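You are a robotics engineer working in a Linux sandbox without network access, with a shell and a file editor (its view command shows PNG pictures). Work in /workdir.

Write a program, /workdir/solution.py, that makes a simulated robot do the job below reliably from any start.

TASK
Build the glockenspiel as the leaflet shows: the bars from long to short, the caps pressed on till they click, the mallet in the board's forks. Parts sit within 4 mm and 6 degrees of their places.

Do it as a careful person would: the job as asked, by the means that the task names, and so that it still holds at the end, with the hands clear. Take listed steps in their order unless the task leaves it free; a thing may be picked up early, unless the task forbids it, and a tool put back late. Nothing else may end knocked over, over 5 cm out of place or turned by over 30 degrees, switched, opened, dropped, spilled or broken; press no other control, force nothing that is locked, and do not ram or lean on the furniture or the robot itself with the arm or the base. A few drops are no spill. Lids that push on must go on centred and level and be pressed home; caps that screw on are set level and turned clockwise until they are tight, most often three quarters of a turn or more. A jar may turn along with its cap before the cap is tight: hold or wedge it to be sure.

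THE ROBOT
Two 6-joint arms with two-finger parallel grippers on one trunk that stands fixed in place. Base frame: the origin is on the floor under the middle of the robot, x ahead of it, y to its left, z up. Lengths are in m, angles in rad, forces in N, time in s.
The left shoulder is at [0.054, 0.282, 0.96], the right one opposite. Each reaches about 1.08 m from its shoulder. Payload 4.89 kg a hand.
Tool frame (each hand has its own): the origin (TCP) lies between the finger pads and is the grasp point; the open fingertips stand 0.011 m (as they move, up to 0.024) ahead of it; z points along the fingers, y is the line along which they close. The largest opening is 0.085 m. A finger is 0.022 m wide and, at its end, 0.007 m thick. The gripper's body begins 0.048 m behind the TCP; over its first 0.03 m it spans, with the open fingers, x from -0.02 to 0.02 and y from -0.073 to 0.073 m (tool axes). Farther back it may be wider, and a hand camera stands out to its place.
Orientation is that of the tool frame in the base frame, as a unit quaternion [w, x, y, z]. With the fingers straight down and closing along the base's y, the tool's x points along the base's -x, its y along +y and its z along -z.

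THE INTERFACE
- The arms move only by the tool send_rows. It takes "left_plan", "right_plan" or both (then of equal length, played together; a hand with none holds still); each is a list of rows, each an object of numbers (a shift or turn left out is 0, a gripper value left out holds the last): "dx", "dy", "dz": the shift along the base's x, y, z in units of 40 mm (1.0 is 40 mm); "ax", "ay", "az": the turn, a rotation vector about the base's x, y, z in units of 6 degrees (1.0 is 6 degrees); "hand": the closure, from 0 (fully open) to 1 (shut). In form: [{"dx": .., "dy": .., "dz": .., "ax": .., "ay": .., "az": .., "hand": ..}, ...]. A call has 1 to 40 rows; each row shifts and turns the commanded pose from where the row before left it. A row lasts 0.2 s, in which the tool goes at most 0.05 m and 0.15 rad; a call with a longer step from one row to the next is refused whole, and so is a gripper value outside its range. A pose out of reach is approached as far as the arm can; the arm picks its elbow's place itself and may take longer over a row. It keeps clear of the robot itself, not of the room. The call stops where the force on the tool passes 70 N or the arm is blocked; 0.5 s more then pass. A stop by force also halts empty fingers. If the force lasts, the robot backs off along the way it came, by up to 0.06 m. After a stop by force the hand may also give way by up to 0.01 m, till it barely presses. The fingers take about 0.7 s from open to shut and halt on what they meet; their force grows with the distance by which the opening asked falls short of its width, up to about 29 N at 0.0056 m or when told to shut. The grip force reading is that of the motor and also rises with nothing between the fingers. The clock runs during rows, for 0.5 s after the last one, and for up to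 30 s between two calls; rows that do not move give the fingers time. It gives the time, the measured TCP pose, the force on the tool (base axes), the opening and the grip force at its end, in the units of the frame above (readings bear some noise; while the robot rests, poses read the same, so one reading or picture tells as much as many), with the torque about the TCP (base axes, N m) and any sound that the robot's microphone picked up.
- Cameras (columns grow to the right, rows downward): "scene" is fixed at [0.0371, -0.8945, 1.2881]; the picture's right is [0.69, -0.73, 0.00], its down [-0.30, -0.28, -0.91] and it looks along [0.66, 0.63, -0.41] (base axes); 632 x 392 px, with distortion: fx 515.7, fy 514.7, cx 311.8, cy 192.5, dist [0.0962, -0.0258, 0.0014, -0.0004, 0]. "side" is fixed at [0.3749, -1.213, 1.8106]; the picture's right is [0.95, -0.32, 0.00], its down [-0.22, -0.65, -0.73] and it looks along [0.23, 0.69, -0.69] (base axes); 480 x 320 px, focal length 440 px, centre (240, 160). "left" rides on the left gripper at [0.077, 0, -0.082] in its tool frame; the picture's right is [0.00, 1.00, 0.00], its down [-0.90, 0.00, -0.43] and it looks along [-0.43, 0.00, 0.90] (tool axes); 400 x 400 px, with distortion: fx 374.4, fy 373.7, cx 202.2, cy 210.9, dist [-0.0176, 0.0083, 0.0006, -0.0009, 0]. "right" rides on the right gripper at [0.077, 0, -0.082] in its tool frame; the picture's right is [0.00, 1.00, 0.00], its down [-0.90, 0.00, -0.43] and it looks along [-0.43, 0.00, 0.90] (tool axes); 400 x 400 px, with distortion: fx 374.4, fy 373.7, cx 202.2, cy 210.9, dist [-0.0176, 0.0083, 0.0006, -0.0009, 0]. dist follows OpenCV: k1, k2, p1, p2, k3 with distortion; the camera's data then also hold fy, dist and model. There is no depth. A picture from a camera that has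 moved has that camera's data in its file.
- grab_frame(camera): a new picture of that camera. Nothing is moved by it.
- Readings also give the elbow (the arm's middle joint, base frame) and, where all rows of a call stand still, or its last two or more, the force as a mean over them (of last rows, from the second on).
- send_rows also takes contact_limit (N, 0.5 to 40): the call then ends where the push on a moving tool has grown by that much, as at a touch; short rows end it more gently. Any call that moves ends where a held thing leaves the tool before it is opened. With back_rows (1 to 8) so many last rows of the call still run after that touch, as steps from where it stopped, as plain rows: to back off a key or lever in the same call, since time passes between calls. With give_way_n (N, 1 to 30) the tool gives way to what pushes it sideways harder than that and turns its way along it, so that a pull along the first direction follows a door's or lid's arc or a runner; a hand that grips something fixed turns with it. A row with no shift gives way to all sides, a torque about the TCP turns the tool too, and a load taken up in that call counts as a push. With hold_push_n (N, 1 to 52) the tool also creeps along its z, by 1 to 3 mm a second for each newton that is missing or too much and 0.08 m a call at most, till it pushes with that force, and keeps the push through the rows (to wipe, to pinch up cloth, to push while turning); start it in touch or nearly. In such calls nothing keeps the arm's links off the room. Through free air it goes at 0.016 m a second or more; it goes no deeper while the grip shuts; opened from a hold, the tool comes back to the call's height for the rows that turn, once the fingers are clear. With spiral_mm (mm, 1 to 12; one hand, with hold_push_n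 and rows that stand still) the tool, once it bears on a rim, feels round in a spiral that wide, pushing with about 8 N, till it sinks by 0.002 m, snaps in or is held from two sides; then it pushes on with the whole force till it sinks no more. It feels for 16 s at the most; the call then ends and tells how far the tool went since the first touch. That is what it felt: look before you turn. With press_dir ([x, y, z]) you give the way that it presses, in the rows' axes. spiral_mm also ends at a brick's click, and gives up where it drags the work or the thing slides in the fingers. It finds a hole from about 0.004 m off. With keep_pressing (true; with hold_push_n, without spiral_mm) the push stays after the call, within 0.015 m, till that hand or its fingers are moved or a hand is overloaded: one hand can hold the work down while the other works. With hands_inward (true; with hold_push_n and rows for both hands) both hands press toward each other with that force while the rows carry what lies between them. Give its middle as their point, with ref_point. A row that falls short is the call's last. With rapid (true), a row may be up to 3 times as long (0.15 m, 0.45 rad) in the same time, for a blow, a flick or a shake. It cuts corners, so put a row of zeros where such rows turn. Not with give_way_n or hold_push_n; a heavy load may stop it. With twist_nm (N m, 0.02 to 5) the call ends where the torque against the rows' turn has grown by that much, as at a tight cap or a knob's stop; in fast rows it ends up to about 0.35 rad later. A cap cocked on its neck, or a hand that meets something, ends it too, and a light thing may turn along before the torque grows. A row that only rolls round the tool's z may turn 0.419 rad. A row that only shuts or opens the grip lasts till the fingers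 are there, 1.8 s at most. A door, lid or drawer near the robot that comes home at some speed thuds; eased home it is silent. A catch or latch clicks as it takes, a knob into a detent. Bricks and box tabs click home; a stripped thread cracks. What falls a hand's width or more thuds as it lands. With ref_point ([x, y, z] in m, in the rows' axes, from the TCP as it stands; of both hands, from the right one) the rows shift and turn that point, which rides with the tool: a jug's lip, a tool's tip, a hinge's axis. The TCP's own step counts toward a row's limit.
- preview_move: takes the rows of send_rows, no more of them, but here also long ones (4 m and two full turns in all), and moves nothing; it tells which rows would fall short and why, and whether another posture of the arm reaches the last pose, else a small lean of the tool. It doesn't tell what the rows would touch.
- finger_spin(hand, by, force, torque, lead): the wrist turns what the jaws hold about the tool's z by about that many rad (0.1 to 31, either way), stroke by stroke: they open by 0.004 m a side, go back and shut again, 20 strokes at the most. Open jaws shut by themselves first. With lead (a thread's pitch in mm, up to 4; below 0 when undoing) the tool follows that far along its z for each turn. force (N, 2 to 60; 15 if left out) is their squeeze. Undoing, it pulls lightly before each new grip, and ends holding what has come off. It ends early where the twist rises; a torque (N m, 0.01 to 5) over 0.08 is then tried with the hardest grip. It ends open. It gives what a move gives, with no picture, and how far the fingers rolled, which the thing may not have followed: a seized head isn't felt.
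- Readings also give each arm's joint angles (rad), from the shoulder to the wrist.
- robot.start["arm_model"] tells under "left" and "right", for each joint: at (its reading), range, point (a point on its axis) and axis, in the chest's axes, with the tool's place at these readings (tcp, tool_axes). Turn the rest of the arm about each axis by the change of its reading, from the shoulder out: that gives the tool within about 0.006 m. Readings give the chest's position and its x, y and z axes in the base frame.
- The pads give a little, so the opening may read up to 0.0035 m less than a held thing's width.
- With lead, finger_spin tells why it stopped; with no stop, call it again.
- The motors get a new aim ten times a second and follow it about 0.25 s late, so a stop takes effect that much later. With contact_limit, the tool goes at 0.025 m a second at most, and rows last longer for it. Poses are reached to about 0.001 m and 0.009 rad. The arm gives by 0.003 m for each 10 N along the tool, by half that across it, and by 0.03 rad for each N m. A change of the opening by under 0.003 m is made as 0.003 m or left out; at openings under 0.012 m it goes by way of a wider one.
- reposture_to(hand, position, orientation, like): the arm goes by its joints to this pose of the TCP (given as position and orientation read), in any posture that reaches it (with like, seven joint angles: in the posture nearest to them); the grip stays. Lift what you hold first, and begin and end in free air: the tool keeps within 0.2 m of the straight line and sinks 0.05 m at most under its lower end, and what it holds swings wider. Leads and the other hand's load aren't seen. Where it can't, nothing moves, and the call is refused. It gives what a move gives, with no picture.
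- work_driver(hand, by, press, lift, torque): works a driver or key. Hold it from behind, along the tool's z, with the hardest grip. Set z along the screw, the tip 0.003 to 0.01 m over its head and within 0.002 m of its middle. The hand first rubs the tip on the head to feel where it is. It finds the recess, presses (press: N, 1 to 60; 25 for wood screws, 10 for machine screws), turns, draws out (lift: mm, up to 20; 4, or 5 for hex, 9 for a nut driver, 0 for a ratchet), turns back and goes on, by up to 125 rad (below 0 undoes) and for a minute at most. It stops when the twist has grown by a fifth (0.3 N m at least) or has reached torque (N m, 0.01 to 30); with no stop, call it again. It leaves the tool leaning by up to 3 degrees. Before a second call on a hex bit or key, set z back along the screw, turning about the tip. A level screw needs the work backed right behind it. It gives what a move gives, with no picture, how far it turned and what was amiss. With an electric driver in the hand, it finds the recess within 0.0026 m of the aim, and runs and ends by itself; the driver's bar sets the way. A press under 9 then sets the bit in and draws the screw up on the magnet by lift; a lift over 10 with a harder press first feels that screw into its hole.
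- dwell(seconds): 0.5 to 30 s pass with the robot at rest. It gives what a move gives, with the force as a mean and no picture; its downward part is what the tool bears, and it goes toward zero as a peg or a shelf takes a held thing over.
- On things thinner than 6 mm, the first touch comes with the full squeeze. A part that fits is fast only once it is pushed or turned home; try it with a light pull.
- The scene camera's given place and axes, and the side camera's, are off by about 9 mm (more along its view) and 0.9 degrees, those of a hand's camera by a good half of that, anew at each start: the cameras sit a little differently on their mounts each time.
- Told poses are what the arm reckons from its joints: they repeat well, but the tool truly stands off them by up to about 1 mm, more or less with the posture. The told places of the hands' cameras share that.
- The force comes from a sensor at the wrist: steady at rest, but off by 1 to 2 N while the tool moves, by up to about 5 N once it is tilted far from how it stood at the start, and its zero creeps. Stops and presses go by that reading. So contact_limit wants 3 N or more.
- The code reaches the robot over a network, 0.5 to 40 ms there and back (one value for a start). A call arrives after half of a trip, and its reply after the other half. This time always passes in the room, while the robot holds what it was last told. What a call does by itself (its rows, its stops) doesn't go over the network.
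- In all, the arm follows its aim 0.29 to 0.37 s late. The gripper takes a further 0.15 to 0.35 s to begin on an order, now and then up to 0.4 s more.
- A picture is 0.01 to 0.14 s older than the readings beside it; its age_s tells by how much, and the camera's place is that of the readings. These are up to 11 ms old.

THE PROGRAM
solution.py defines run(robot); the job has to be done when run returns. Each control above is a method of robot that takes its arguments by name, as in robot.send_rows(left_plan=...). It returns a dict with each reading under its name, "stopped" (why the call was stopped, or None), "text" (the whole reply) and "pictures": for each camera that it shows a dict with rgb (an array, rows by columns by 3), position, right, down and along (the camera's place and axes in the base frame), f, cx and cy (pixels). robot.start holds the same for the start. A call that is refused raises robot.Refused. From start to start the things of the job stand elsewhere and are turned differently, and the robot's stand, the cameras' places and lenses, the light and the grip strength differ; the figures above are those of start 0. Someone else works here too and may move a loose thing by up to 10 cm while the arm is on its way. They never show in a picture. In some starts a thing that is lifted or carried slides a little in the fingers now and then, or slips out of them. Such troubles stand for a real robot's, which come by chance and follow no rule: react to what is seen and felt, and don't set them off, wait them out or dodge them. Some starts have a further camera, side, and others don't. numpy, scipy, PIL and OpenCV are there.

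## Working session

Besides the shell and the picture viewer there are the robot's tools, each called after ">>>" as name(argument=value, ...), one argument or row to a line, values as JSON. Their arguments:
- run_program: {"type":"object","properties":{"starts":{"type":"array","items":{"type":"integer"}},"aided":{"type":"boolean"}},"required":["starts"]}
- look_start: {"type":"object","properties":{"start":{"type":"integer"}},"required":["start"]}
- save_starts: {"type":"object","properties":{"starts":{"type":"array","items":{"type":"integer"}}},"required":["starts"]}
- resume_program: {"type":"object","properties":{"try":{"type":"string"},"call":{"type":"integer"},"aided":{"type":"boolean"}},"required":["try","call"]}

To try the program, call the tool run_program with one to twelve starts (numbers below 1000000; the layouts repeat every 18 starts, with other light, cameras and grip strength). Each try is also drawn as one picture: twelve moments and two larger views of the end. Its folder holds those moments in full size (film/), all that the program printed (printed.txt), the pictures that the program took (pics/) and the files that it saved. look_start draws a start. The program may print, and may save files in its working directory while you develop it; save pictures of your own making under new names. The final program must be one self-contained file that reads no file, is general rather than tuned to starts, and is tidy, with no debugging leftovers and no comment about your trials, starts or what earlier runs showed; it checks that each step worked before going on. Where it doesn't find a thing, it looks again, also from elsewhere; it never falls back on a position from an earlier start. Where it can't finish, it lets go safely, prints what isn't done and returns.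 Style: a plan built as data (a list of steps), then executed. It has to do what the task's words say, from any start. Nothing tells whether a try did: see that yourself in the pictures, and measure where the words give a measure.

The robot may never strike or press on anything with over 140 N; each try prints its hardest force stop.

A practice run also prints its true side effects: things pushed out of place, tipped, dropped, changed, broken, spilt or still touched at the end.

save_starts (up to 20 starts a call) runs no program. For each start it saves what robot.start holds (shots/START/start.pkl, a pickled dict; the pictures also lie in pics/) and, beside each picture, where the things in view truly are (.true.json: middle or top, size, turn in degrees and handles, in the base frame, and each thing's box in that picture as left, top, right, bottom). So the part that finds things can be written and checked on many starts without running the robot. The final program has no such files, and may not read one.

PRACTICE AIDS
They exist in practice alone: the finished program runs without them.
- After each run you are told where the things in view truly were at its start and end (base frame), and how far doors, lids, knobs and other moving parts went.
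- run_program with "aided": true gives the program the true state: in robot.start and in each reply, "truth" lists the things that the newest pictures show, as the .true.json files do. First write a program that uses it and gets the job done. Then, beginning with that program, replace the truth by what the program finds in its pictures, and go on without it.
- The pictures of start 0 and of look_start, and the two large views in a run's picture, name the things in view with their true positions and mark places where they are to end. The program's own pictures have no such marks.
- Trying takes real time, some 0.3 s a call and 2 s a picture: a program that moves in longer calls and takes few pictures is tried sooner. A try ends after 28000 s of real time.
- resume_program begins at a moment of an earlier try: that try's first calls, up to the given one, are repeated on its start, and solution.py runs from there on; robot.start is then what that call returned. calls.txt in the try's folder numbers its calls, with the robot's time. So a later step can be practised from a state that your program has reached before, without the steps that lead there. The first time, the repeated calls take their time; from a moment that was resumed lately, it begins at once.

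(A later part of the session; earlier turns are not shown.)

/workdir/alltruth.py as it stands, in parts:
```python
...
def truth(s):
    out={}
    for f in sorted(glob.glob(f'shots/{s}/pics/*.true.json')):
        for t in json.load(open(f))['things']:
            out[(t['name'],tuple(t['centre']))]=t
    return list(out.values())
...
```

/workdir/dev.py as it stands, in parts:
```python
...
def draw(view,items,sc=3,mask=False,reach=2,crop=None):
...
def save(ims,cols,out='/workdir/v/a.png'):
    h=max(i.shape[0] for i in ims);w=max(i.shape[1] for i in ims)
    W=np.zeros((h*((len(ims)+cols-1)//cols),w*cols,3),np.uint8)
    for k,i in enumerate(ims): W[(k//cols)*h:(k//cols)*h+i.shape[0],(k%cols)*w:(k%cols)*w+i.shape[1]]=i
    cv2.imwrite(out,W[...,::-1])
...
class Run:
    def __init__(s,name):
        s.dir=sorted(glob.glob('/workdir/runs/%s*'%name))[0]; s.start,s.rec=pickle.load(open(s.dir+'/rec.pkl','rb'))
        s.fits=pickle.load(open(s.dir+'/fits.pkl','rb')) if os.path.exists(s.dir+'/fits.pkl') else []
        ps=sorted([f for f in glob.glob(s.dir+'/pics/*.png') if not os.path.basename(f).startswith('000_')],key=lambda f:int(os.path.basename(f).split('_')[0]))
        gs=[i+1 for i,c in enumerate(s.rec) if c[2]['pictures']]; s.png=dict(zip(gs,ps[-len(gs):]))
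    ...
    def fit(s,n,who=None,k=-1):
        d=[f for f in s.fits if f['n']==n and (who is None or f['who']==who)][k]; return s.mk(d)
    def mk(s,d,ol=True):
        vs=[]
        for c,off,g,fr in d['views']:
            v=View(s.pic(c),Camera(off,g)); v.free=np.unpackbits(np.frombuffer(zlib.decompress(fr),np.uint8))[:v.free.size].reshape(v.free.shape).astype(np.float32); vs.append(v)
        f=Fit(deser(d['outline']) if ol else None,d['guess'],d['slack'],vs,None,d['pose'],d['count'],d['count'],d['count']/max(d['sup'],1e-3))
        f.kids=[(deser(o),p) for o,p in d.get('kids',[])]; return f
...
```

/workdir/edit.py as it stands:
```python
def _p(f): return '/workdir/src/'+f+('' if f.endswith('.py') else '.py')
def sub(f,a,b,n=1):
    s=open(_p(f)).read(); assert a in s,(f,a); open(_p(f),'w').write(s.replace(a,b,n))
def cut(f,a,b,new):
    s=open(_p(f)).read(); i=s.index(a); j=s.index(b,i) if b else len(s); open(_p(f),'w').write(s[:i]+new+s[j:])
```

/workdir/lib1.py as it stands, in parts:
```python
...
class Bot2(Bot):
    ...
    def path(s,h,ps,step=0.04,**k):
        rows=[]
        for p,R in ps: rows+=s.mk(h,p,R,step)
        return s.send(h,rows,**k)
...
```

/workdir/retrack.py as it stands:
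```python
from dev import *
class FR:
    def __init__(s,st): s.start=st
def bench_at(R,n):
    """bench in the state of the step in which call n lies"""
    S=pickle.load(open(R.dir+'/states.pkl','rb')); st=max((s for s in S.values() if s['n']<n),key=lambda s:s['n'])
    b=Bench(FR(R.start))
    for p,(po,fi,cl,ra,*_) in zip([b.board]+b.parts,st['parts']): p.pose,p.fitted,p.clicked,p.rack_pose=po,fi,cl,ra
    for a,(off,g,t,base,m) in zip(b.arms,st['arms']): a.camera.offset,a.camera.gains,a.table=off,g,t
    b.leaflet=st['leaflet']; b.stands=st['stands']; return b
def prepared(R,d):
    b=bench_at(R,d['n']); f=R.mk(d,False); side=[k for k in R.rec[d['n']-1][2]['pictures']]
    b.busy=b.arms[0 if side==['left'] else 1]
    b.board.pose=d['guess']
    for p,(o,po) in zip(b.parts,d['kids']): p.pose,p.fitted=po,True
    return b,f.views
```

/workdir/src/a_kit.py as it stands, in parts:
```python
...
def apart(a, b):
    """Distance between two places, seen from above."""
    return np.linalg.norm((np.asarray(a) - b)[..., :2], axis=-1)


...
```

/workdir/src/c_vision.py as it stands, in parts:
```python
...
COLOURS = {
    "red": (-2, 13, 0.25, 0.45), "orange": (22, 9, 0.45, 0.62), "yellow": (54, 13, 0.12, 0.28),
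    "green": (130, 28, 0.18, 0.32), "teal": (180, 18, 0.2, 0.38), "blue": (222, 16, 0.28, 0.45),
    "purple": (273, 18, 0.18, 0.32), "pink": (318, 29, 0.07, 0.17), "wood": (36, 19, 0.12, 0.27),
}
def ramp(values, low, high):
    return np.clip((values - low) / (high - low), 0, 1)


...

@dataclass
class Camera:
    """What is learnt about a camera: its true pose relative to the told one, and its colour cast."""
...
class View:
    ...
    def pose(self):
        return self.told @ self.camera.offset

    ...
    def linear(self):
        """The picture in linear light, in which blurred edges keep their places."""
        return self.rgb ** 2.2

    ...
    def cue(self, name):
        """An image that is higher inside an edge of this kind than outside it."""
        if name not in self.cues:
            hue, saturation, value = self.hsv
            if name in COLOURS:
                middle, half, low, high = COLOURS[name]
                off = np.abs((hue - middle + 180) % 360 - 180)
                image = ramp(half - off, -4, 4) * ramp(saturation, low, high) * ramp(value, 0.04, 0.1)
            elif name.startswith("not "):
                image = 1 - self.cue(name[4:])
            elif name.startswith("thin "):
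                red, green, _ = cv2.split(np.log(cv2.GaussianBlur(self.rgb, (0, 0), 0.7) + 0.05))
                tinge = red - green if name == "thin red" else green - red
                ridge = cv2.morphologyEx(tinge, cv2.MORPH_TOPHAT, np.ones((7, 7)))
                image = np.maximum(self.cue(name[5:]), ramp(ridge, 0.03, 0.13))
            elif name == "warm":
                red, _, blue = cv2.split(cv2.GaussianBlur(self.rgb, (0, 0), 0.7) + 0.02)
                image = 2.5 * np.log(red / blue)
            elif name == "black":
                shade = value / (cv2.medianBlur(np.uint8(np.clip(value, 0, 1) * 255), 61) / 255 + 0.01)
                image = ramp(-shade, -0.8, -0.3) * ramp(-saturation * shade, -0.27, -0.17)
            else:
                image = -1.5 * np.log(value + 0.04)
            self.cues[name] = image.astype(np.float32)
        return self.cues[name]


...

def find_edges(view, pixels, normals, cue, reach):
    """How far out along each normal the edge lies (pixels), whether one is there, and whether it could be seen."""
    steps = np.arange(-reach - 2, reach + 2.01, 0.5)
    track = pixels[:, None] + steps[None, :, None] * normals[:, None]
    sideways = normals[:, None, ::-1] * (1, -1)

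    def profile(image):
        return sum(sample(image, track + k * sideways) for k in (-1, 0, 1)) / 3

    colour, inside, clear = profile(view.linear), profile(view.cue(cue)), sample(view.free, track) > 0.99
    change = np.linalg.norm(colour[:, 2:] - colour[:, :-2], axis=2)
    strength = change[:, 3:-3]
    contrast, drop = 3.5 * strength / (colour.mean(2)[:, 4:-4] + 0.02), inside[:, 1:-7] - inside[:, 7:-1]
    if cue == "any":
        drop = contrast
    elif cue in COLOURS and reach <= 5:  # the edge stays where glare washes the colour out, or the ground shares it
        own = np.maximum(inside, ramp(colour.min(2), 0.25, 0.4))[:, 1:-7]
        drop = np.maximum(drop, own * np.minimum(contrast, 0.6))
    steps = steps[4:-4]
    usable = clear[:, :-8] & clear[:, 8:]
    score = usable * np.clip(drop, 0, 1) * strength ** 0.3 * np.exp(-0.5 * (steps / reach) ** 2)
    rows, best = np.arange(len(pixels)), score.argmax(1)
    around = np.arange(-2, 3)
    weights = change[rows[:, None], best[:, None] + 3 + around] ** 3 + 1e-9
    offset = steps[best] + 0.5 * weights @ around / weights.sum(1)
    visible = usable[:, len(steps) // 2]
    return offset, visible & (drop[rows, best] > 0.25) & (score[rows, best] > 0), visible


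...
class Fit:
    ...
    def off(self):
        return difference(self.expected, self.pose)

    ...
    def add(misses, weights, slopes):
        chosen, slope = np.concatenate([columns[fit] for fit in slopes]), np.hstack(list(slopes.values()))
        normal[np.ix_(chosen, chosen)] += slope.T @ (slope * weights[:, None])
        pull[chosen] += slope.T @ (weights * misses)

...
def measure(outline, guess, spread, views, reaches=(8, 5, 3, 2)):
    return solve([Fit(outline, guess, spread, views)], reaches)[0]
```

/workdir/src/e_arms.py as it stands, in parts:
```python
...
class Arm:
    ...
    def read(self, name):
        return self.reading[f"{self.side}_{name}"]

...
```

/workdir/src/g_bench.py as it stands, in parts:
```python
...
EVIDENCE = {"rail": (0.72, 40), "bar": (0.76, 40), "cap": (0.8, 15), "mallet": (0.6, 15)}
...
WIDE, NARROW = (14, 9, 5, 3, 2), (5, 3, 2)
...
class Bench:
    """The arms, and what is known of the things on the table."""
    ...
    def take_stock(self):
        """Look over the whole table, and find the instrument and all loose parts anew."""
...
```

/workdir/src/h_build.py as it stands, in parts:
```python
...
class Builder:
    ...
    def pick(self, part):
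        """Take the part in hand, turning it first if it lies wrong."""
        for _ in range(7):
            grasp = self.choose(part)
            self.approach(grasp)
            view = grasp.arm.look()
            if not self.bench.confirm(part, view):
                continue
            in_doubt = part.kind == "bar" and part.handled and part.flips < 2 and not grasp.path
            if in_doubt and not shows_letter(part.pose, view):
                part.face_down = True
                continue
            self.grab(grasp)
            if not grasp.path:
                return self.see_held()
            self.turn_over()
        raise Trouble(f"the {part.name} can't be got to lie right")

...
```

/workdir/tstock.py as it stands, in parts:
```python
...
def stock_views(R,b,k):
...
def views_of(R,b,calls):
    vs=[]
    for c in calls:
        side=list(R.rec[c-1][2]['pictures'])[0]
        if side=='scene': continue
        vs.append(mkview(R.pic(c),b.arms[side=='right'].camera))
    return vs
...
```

View /workdir/v/a.png

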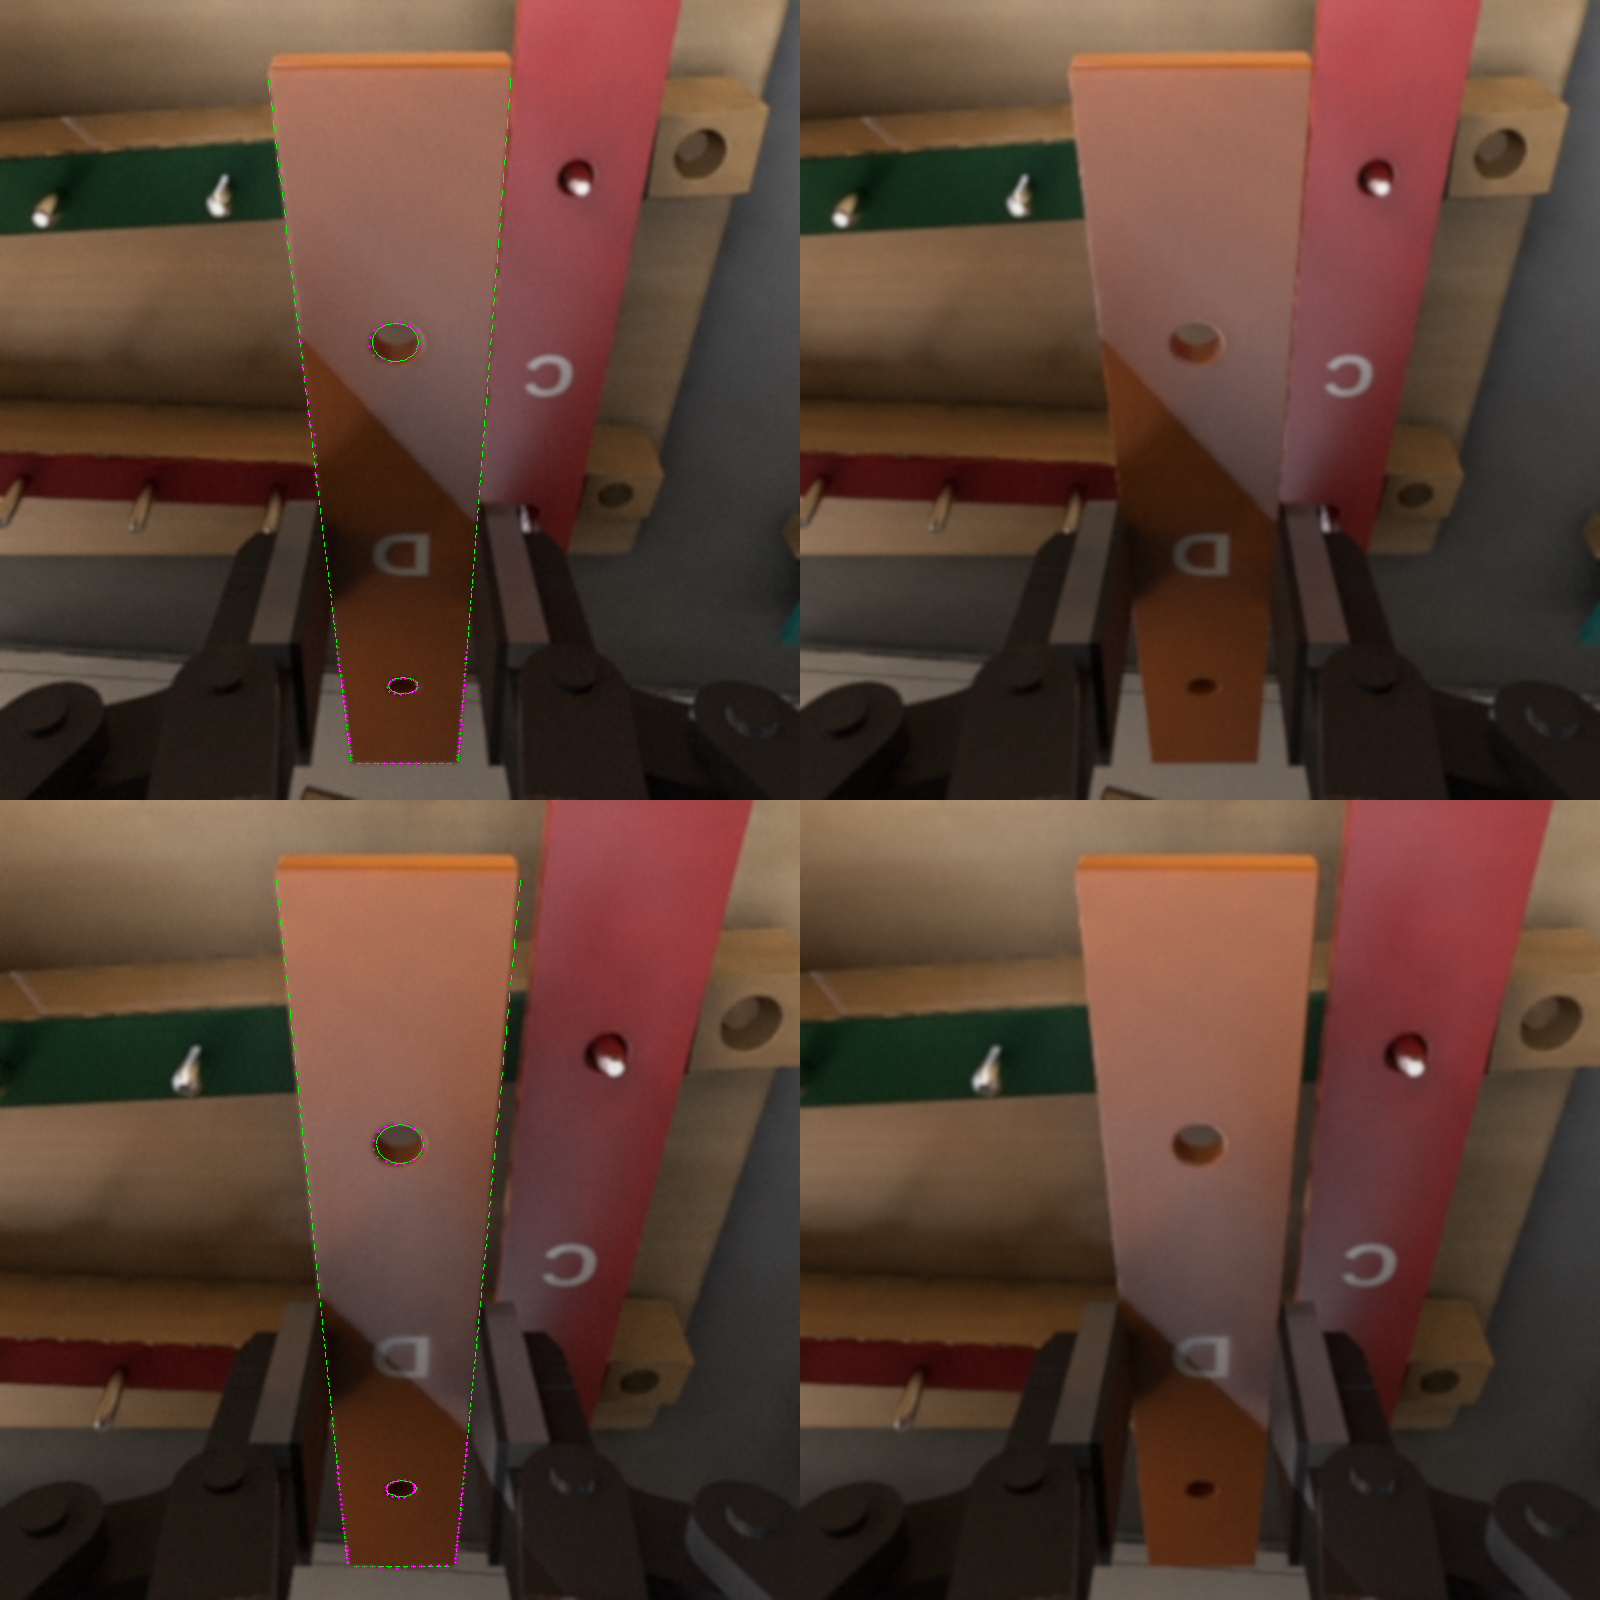

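```bash
cd /workdir && sed -n 20,60p tstock.py; cat alltruth.py | head -30; ls runs/035_start116 | head -20
```

```text
        if len(calls)>=9: out.append((n,sorted(calls)))
    return out
def views_of(R,b,calls):
    vs=[]
    for c in calls:
        side=list(R.rec[c-1][2]['pictures'])[0]
        if side=='scene': continue
        vs.append(mkview(R.pic(c),b.arms[side=='right'].camera))
    return vs
if __name__=='__main__':
  for a in sys.argv[1:]:
    name,k=(a.split(':')+['0'])[:2]; R=Run(name); S=stock_views(R,None,0); n,calls=S[int(k)]
    b=bench_at(R,n); b.busy=b.arms[0]
    if int(k)==0: calls=calls[-12:]
    vs=views_of(R,b,calls)
    for p in b.parts:
        if p.fitted and p.pose is None: p.pose=b.goal(p)
    b.tour=lambda arm,looks,c,vs=vs,b=b: vs if arm is b.arms[0] else []
    t=time.process_time(); b.take_stock(); t=time.process_time()-t
    T=[x for x in truth(int(R.dir.split('start')[-1])%18) if x['name']=='pin cap']
    out=[]
    for c in b.caps:
        if c.fitted: continue
        if c.pose is None: out.append('None'); continue
        e=min(apart(apply(c.pose,CAP_MIDDLE),np.array(x['centre'])) for x in T)*1000
        out.append("%.0f,%.0f"%tuple(c.pose[:2,3]*1000)+("" if tilt_of(c.pose)<.1 and abs(c.pose[2,3]-.72)<.004 else fmt(c.pose)))
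    print(a,len(S),n,len(vs),'%.1fs'%t,'missing',[p.name for p in b.parts if p.pose is None and p.kind!='cap'],' '.join(out))
    for t in truth(int(R.dir.split('start')[-1])%18):
        nm=t['name'].replace('felted ',''); p=[p for p in b.parts if p.name==nm]
        if p and p[0].pose is not None and not p[0].fitted and apart(p[0].pose[:3,3],np.array(t['centre']))>0.006: print('   OFF',nm,t['centre'],fmt(p[0].pose))
import json,sys,glob,pickle
def truth(s):
    out={}
    for f in sorted(glob.glob(f'shots/{s}/pics/*.true.json')):
        for t in json.load(open(f))['things']:
            out[(t['name'],tuple(t['centre']))]=t
    return list(out.values())
if __name__=='__main__':
  for s in sys.argv[1:]:
    d=pickle.load(open(f'shots/{s}/start.pkl','rb'))
    print('==',s,list(d['pictures']),d['left_position'],d['right_position'],d['chest position'])
    T=truth(s)
    for t in T:
        if 'cap' in t['name']: continue
        if ' bar' in t['name']: continue
        print('  ',t['name'],t['centre'],t['size'],t['yaw'],t['tilt'],t['foot_top_z'],{k:v for k,v in t.items() if k not in('name','centre','size','yaw','tilt','foot_top_z','box')} or '')
    print('   bars',[(t['name'][:-4],t['centre'][:2],t['size'][1],int(t['yaw'])) for t in T if ' bar' in t['name']])
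    print('   caps',[t['centre'][:2] for t in T if 'cap' in t['name']])
calls.txt
film
film.png
fits.pkl
log.txt
pics
printed.txt
rec.pkl
solution.py
states.pkl
```

```bash
cd /workdir && cat > t56.py <<'E'
import dev,sys
from dev import *
src=open('src/c_vision.py').read(); a=src.index('def find_edges'); b=src.index('@dataclass\nclass Sighting'); FE=src[a:b]
OLD="own = np.maximum(inside, ramp(colour.min(2), 0.25, 0.4))[:, 1:-7]"
assert OLD in FE
def level_of(view):
    if not hasattr(view,'_lv'): view._lv=float(np.median(view.linear.mean(2)[view.free>0.5]))
    return view._lv
def pale(view,name):
    k='pale '+name
    if k not in view.cues:
        hue,sat,val=view.hsv; middle,half,low,high=COLOURS[name]; off=np.abs((hue-middle+180)%360-180)
        view.cues[k]=(np.maximum(ramp(half-off,-4,4),ramp(-sat,-0.3,-0.2))*ramp(val,0.1,0.2)).astype(np.float32)
    return view.cues[k]
dev.level_of=level_of; dev.pale=pale
V={'old':OLD,
 'rel':"own = np.maximum(inside, ramp(colour.min(2)/min(0.33,level_of(view)), 0.4, 0.8))[:, 1:-7]",
 'pale':"own = np.maximum(np.maximum(inside,profile(pale(view,cue))), ramp(colour.min(2), 0.25, 0.4))[:, 1:-7]",
 'all':"own = 1"}
def use(k): exec(FE.replace(OLD,V[k]),dev.__dict__)
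if __name__=='__main__':
  out=[]
  for d in sorted(glob.glob('runs/%s*'%sys.argv[1])):
    name=os.path.basename(d); R=Run(name); seen=set()
    L=[f for f in R.fits if f['who'] in('see_held','confirm') and f['sup']<0.85 and 'cap' not in f['name'] and f['name']!='mallet']
    for f in L:
        if (f['n'],f['who']) in seen: continue
        seen.add((f['n'],f['who'])); F=R.mk(f); row=[]
        for k in V:
            use(k); g=measure(F.outline,F.guess,F.slack,F.views,NARROW if f['who']=='see_held' else WIDE); row.append((g.support,g.off[:3]*1000))
        out.append((f['sup'],name,f['n'],f['who'],f['name'],level_of(F.views[0]),row))
  out.sort(key=lambda o:o[0]); print(len(out))
  for o in out[:28]: print(o[1][4:],o[2],o[3],o[4],'lv%.2f'%o[5],' '.join('%.2f'%r[0] for r in o[6]),' moved',' '.join('%.1f'%np.linalg.norm(r[1]-o[6][0][1]) for r in o[6][1:]))
E
(python3 t56.py 035 > /tmp/o1 2>&1 &  python3 t56.py 026 > /tmp/o2 2>&1; wait); cat /tmp/o1; head -16 /tmp/o2
```

```text
54
start126 99 see_held green rail lv0.31 0.47 0.36 0.29 0.42  moved 2.2 2.0 2.0
start116 208 see_held orange bar lv0.07 0.50 1.00 0.99 1.00  moved 0.5 0.4 0.5
start116 289 see_held orange bar lv0.08 0.57 0.95 0.88 0.96  moved 0.4 0.6 0.4
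start116 166 see_held orange bar lv0.07 0.58 0.97 0.89 0.97  moved 0.3 0.4 0.2
start116 249 see_held orange bar lv0.06 0.58 0.96 0.88 0.97  moved 0.3 0.3 0.3
start117 174 see_held yellow bar lv0.05 0.59 0.62 0.59 0.64  moved 0.1 0.0 1.3
start116 206 see_held orange bar lv0.09 0.60 0.98 0.95 0.98  moved 0.2 0.1 0.2
start118 186 see_held teal bar lv0.09 0.66 0.66 0.67 0.66  moved 0.2 0.2 0.2
start121 205 see_held teal bar lv0.07 0.97 0.97 0.97 0.97  moved 0.0 0.0 0.0
start121 217 see_held blue bar lv0.10 0.99 0.99 0.99 0.99  moved 0.0 0.0 0.0
start126 148 see_held orange bar lv0.17 0.70 0.92 0.94 0.98  moved 0.1 0.1 0.1
start121 219 see_held blue bar lv0.07 1.00 1.00 1.00 1.00  moved 0.0 0.0 0.0
start126 146 see_held orange bar lv0.13 0.72 0.95 0.96 0.99  moved 0.2 0.2 0.2
start121 252 see_held pink bar lv0.14 0.99 0.99 0.99 0.99  moved 0.0 0.0 0.0
start121 203 see_held teal bar lv0.09 0.99 0.99 0.99 0.99  moved 0.0 0.0 0.0
start121 233 see_held purple bar lv0.10 0.98 0.98 0.98 0.97  moved 0.0 0.0 0.1
start117 130 see_held red bar lv0.07 0.74 0.88 0.88 0.88  moved 1.0 1.0 1.0
start121 236 see_held purple bar lv0.09 1.00 1.00 1.00 1.00  moved 0.0 0.0 0.0
start121 182 see_held green bar lv0.10 0.96 0.96 0.96 0.96  moved 0.0 0.0 0.0
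start121 187 see_held green bar lv0.07 0.97 0.97 0.97 0.97  moved 0.0 0.0 0.0
start116 154 see_held red bar lv0.08 0.87 0.94 0.94 0.94  moved 0.2 0.2 0.2
start126 127 see_held red bar lv0.13 0.95 0.97 0.98 0.98  moved 0.1 0.1 0.1
start126 139 see_held orange bar lv0.12 0.76 0.90 0.85 0.89  moved 0.7 0.6 0.6
start121 135 see_held orange bar lv0.11 0.93 0.93 0.93 0.93  moved 0.0 0.0 0.0
start121 151 see_held yellow bar lv0.09 0.94 0.94 0.94 0.93  moved 0.0 0.0 0.1
start121 179 see_held green bar lv0.08 0.98 0.98 0.98 0.98  moved 0.0 0.0 0.0
start121 168 see_held green bar lv0.11 0.94 0.94 0.94 0.94  moved 0.0 0.0 0.4
start121 238 see_held purple bar lv0.05 0.98 0.98 0.98 0.98  moved 0.0 0.0 0.0
24
start111 508 see_held pink bar lv0.19 0.95 0.95 0.95 0.95  moved 0.0 0.0 0.0
start111 511 see_held pink bar lv0.19 0.93 0.93 0.93 0.93  moved 0.0 0.0 0.0
start111 469 see_held blue bar lv0.07 0.98 0.98 0.98 0.98  moved 0.0 0.0 0.0
start111 430 see_held green bar lv0.07 0.70 0.72 0.67 0.71  moved 0.5 0.5 0.6
start111 473 see_held blue bar lv0.07 1.00 1.00 1.00 1.00  moved 0.0 0.0 0.0
start111 506 see_held pink bar lv0.18 0.94 0.94 0.94 0.94  moved 0.0 0.0 0.0
start102 260 see_held pink bar lv0.27 0.96 0.96 0.96 0.96  moved 0.0 0.0 0.0
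start111 514 see_held pink bar lv0.16 0.95 0.95 0.95 0.95  moved 0.0 0.0 0.0
start106 134 see_held orange bar lv0.09 0.86 0.88 0.97 0.97  moved 0.0 0.1 0.1
start109 244 see_held purple bar lv0.07 0.89 0.89 0.89 0.89  moved 0.0 0.0 0.0
start111 432 see_held green bar lv0.06 0.94 0.94 0.94 0.94  moved 0.0 0.0 0.0
start101 188 see_held teal bar lv0.08 0.99 0.99 0.99 0.99  moved 0.0 0.0 0.0
start111 448 see_held teal bar lv0.06 0.97 0.97 0.97 0.97  moved 0.0 0.0 0.0
start102 133 see_held red bar lv0.26 0.96 0.96 0.96 0.96  moved 0.0 0.0 0.0
start111 462 see_held blue bar lv0.06 0.98 0.98 0.98 0.98  moved 0.0 0.0 0.0
```

```bash
cd /workdir && grep -E "see_held.*\[(99|96|101)\]" runs/035_start126/log.txt | cut -c1-150; grep -E "see_held.*\[(17[0-9])\]" runs/035_start117/log.txt | cut -c1-150; grep -E "see_held.*\[(18[0-9])\]" runs/035_start118/log.txt | cut -c1-150; python3 - <<'E'
from dev import *
ims=[]
for r,n in (('126',99),('117',174),('118',186),('121',205)):
    R=Run('035_start'+r); f=R.fit(n,'see_held',0); g=R.fit(n,'see_held',1); v=f.views[0]
    ims.append(draw(v,[(f.outline,g.pose)],sc=2)); 
save(ims,2)
E
```

```text
  fit see_held green rail [96] (880.0 -573.2 720.9|y-76.3 t0.3) d (0.08 -0.90 0.51|0.09 -0.20 0.01) sup 1.00 n108
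  fit see_held green rail [96] (880.0 -573.2 720.9|y-76.3 t0.3) d (0.08 -0.91 0.51|0.10 -0.20 0.00) sup 1.00 n108
  fit see_held green rail [99] (807.8 -224.4 850.4|y91.0 t1.5) d (0.21 1.38 -0.20|-0.39 -1.38 1.11) sup 0.47 n49
  fit see_held green rail [99] (807.2 -225.5 851.1|y89.9 t0.6) d (-0.90 1.97 0.52|-0.26 0.46 0.07) sup 0.99 n100
  fit see_held yellow bar [170] (926.1 -30.8 772.5|y-85.4 t0.4) d (0.33 0.04 0.19|0.38 0.01 -0.00) sup 0.99 n161
  fit see_held yellow bar [170] (926.1 -30.8 772.5|y-85.4 t0.3) d (0.31 0.04 0.21|0.30 0.01 -0.00) sup 0.99 n161
  fit see_held yellow bar [172] (925.1 -30.2 773.1|y-85.5 t0.4) d (-0.38 0.00 -0.27|0.05 0.03 -0.02) sup 0.99 n160
  fit see_held yellow bar [172] (925.1 -30.2 773.1|y-85.5 t0.5) d (-0.38 0.00 -0.27|0.05 0.03 -0.02) sup 0.99 n160
  fit see_held yellow bar [174] (925.1 -33.8 757.1|y-86.6 t1.5) d (3.47 -0.34 -2.05|-0.64 -0.94 -1.21) sup 0.59 n99
  fit see_held yellow bar [174] (925.1 -30.3 759.7|y-86.4 t10.3) d (0.07 -0.04 0.53|1.48 -9.73 -0.87) sup 0.95 n161
  fit see_held yellow bar [177] (925.2 -30.3 800.3|y-84.8 t0.6) d (-0.00 -0.20 -0.14|0.23 -0.06 -0.03) sup 0.99 n162
  fit see_held yellow bar [177] (925.1 -30.3 800.4|y-84.8 t0.4) d (-0.01 -0.21 -0.11|0.06 -0.03 -0.02) sup 0.98 n162
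  fit see_held teal bar [183] (858.7 146.4 731.4|y-21.6 t0.1) d (-0.03 -0.07 0.39|-0.10 0.09 -0.03) sup 1.00 n149
  fit see_held teal bar [183] (858.7 146.4 731.4|y-21.6 t0.1) d (-0.03 -0.07 0.39|-0.11 0.09 -0.03) sup 1.00 n149
  fit see_held teal bar [186] (823.1 -127.7 797.4|y-1.8 t0.7) d (3.08 0.42 -3.07|-0.05 -0.80 0.03) sup 0.66 n99
  fit see_held teal bar [186] (819.8 -127.6 796.8|y-1.9 t0.1) d (-0.23 0.37 -3.72|0.09 -0.02 -0.03) sup 1.00 n151
```

```bash
cd /workdir && cp src/c_vision.py /tmp/c_old.py && python3 - <<'E'
from edit import *
sub('c_vision','''        own = np.maximum(inside, ramp(colour.min(2), 0.25, 0.4))[:, 1:-7]
''','''        own = np.maximum(inside, profile(view.cue("sheen")))[:, 1:-7]
''')
sub('c_vision','''# the edge stays where glare washes the colour out, or the ground shares it''','''# the edge stays where a sheen washes the colour out or the ground shares it''')
sub('c_vision','''            elif name == "black":
''','''            elif name == "sheen":
                image = ramp(self.linear.min(2) / np.clip(np.median(self.linear), 0.02, 0.33), 0.4, 0.8)
            elif name == "black":
''')
E
cat > t57.py <<'E'
import dev,tstock,sys
from tstock import *
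rec=[]
_ml=Bench.measure_loose
def ml(b,part,*a,**k):
    f=_ml(b,part,*a,**k); rec.append((part,f)); return f
Bench.measure_loose=ml
old=open('/tmp/c_old.py').read(); new=open('src/c_vision.py').read()
def use(s): exec(s[s.index('def find_edges'):s.index('@dataclass\nclass Sighting')],dev.__dict__)
for d in sorted(glob.glob('runs/%s*'%sys.argv[1])):
    name=os.path.basename(d); R=Run(name); n,calls=stock_views(R,None,0)[0]; line=name
    T={t['name'].replace('felted ',''):np.array(t['centre']) for t in truth(int(R.dir.split('start')[-1])%18)}
    for s in (old,new):
        use(s); rec.clear()
        b=bench_at(R,n); b.busy=b.arms[0]; vs=views_of(R,b,calls[-12:])
        b.tour=lambda arm,looks,c,vs=vs,b=b: vs if arm is b.arms[0] else []
        b.take_stock()
        false=[(f.support,p.name,f.count) for p,f in rec if p.kind!='cap' and f.count>=EVIDENCE[p.kind][1] and apart(f.pose[:3,3],T[p.name])>0.01]
        true=[(max([f.support for q,f in rec if q is p and apart(f.pose[:3,3],T[p.name])<0.01]+[0]),p.name) for p in b.parts if p.kind!='cap']
        off=[p.name for p in b.parts if p.kind!='cap' and (p.pose is None or apart(p.pose[:3,3],T[p.name])>0.006)]
        line+=' || false %.2f %s n%d'%max(false+[(0,'',0)])+' true %.2f %s'%min(true)+' off %s caps %d'%(off,sum(c.pose is not None for c in b.caps))
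    print(line,flush=True)
E
(timeout 560 python3 t57.py 035 > /tmp/o1 2>&1 &  timeout 560 python3 t57.py 026 > /tmp/o2 2>&1; wait); cat /tmp/o1 /tmp/o2
```

```text
035_start115 || false 0.71 orange bar n76 true 0.96 red rail off [] caps 8 || false 0.77 green rail n702 true 0.96 red rail off [] caps 8
035_start116 || false 0.95 green bar n141 true 0.96 green rail off [] caps 8 || false 0.95 green bar n141 true 0.96 green rail off [] caps 8
035_start117 || false 0.94 green bar n141 true 0.94 mallet off [] caps 7 || false 0.95 green bar n141 true 0.94 mallet off [] caps 7
035_start118 || false 0.93 green bar n140 true 0.92 red bar off [] caps 8 || false 0.95 green bar n142 true 0.92 red rail off [] caps 8
035_start119 || false 0.93 green bar n139 true 0.94 red rail off [] caps 8 || false 0.93 green bar n139 true 0.94 red rail off [] caps 8
035_start120 || false 0.79 blue bar n115 true 0.94 yellow bar off [] caps 8 || false 0.79 blue bar n115 true 0.94 yellow bar off [] caps 8
035_start121 || false 0.94 green bar n142 true 0.98 red rail off [] caps 8 || false 0.94 green bar n142 true 0.98 red rail off [] caps 8
035_start122 || false 0.79 green rail n612 true 0.93 red rail off [] caps 8 || false 0.81 green rail n625 true 0.94 red rail off [] caps 8
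035_start123 || false 0.88 blue bar n81 true 0.92 red rail off [] caps 8 || false 0.88 blue bar n81 true 0.93 red rail off [] caps 8
035_start124 || false 0.76 green rail n613 true 0.95 green rail off [] caps 8 || false 0.79 green rail n638 true 0.95 red rail off [] caps 8
035_start125 || false 0.91 green bar n137 true 0.90 red rail off [] caps 8 || false 0.91 green bar n134 true 0.91 red rail off [] caps 8
035_start126 || false 0.95 green bar n140 true 0.92 red rail off [] caps 8 || false 0.96 green bar n141 true 0.92 red rail off [] caps 8
026_start100 || false 0.80 green bar n173 true 0.92 red rail off [] caps 8 || false 0.78 green bar n170 true 0.93 red rail off [] caps 8
026_start101 || false 0.93 green bar n139 true 0.96 red rail off [] caps 8 || false 0.93 green bar n139 true 0.96 red rail off [] caps 8
026_start102 || false 0.91 green bar n123 true 0.87 red rail off [] caps 8 || false 0.91 green bar n123 true 0.87 red rail off [] caps 8
026_start103 || false 0.94 green bar n134 true 0.95 red rail off [] caps 8 || false 0.94 green bar n134 true 0.95 red rail off [] caps 8
026_start104 || false 0.78 green rail n588 true 0.96 red rail off [] caps 8 || false 0.82 green rail n616 true 0.96 red rail off [] caps 8
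026_start105 || false 0.88 green bar n134 true 0.91 red rail off [] caps 8 || false 0.92 green bar n140 true 0.90 red rail off [] caps 8
026_start106 || false 0.75 green rail n602 true 0.89 red rail off [] caps 8 || false 0.78 green rail n624 true 0.89 red rail off [] caps 8
026_start107 || false 0.90 blue bar n84 true 0.94 mallet off [] caps 8 || false 0.90 blue bar n84 true 0.96 red rail off [] caps 8
026_start108 || false 0.96 green bar n139 true 0.89 red rail off [] caps 8 || false 0.95 green bar n135 true 0.89 red rail off [] caps 8
026_start109 || false 0.82 green rail n637 true 0.91 red rail off [] caps 8 || false 0.83 green rail n643 true 0.91 red rail off [] caps 8
```

```bash
cd /workdir && grep -E "STEP" runs/035_start121/log.txt | head -8; sed -n '/STEP find the parts/,/STEP fit the red rail/p' runs/035_start121/log.txt | grep -E "examined|TROUBLE|hole_end" | cut -c1-150 | head -30; echo; grep -E "seated mallet|TROUBLE" runs/035_start123/log.txt | cut -c1-150; echo; grep -B8 -A1 "TROUBLE" runs/035_start120/log.txt | cut -c1-170
```

```text
STEP find the board after #0
STEP calibrate the left camera after #7
STEP calibrate the right camera after #17
STEP find the leaflet after #28
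STEP find the parts after #33
STEP fit the red rail after #58
STEP fit the green rail after #78
STEP fit the red bar after #101

  seated mallet [465] (0.00 -0.00 -0.00|0.00 0.00 0.00) sup 0.00 n0
  seated mallet [465, 467, 469, 471] (0.00 -0.00 0.00|-0.00 0.00 -0.00) sup 0.00 n0
TROUBLE #471 the mallet doesn't sit right
  seated mallet [472] (0.00 -0.00 0.00|0.00 -0.00 0.00) sup 0.00 n0
  seated mallet [472, 474, 476, 478] (0.00 -0.00 0.00|0.00 -0.00 0.00) sup 0.00 n0
  seated mallet [524] (-0.38 -0.45 -0.24|-0.00 0.39 -0.72) sup 1.00 n35
  seated mallet [526, 528, 530] (-0.86 -0.44 0.29|-0.02 -0.45 -0.61) sup 0.89 n70

plan orange bar's cap (771.9 -365.0 718.9|y0.0 t0.0) right lean 5 cant -0 x -1 open 29 turns 30 315 0.3s
   #291 travel r n7  t415 [ 771.1 -365.2  807. ] F [-0.1, -0.2, -0.1] w28.8   
  fit confirm orange bar's cap [292] (773.1 -365.4 719.1|y30.0 t0.0) d (0.81 -0.97 -0.01|-0.00 -0.00 -0.02) sup 1.00 n26
   #293 grab r n1  t416 [ 772.4 -365.5  775.9] F [0.2, 0.0, 0.0] w28.8   
   #294 grab r n1 {'contact_limit': 5.0} t418 [ 771.4 -366.5  748.1] F [0.2, -0.2, -0.7] w28.8   
   #295 grab r n1  t419 [ 771.7 -366.5  747.5] F [0.4, -0.1, -0.3] w0.0   
   #296 release r n1  t420 [ 771.8 -366.5  747.5] F [0.4, -0.4, -0.3] w19.9   
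   #297 release r n4  t422 [ 771.6 -366.4  797.7] F [0.6, -0.5, -0.9] w19.9   
TROUBLE #297 the fingers didn't shut on the orange bar's cap
   #298 travel r n1  t423 [ 771.5 -366.6  805.9] F [0.3, 0.0, -0.4] w19.9   
```

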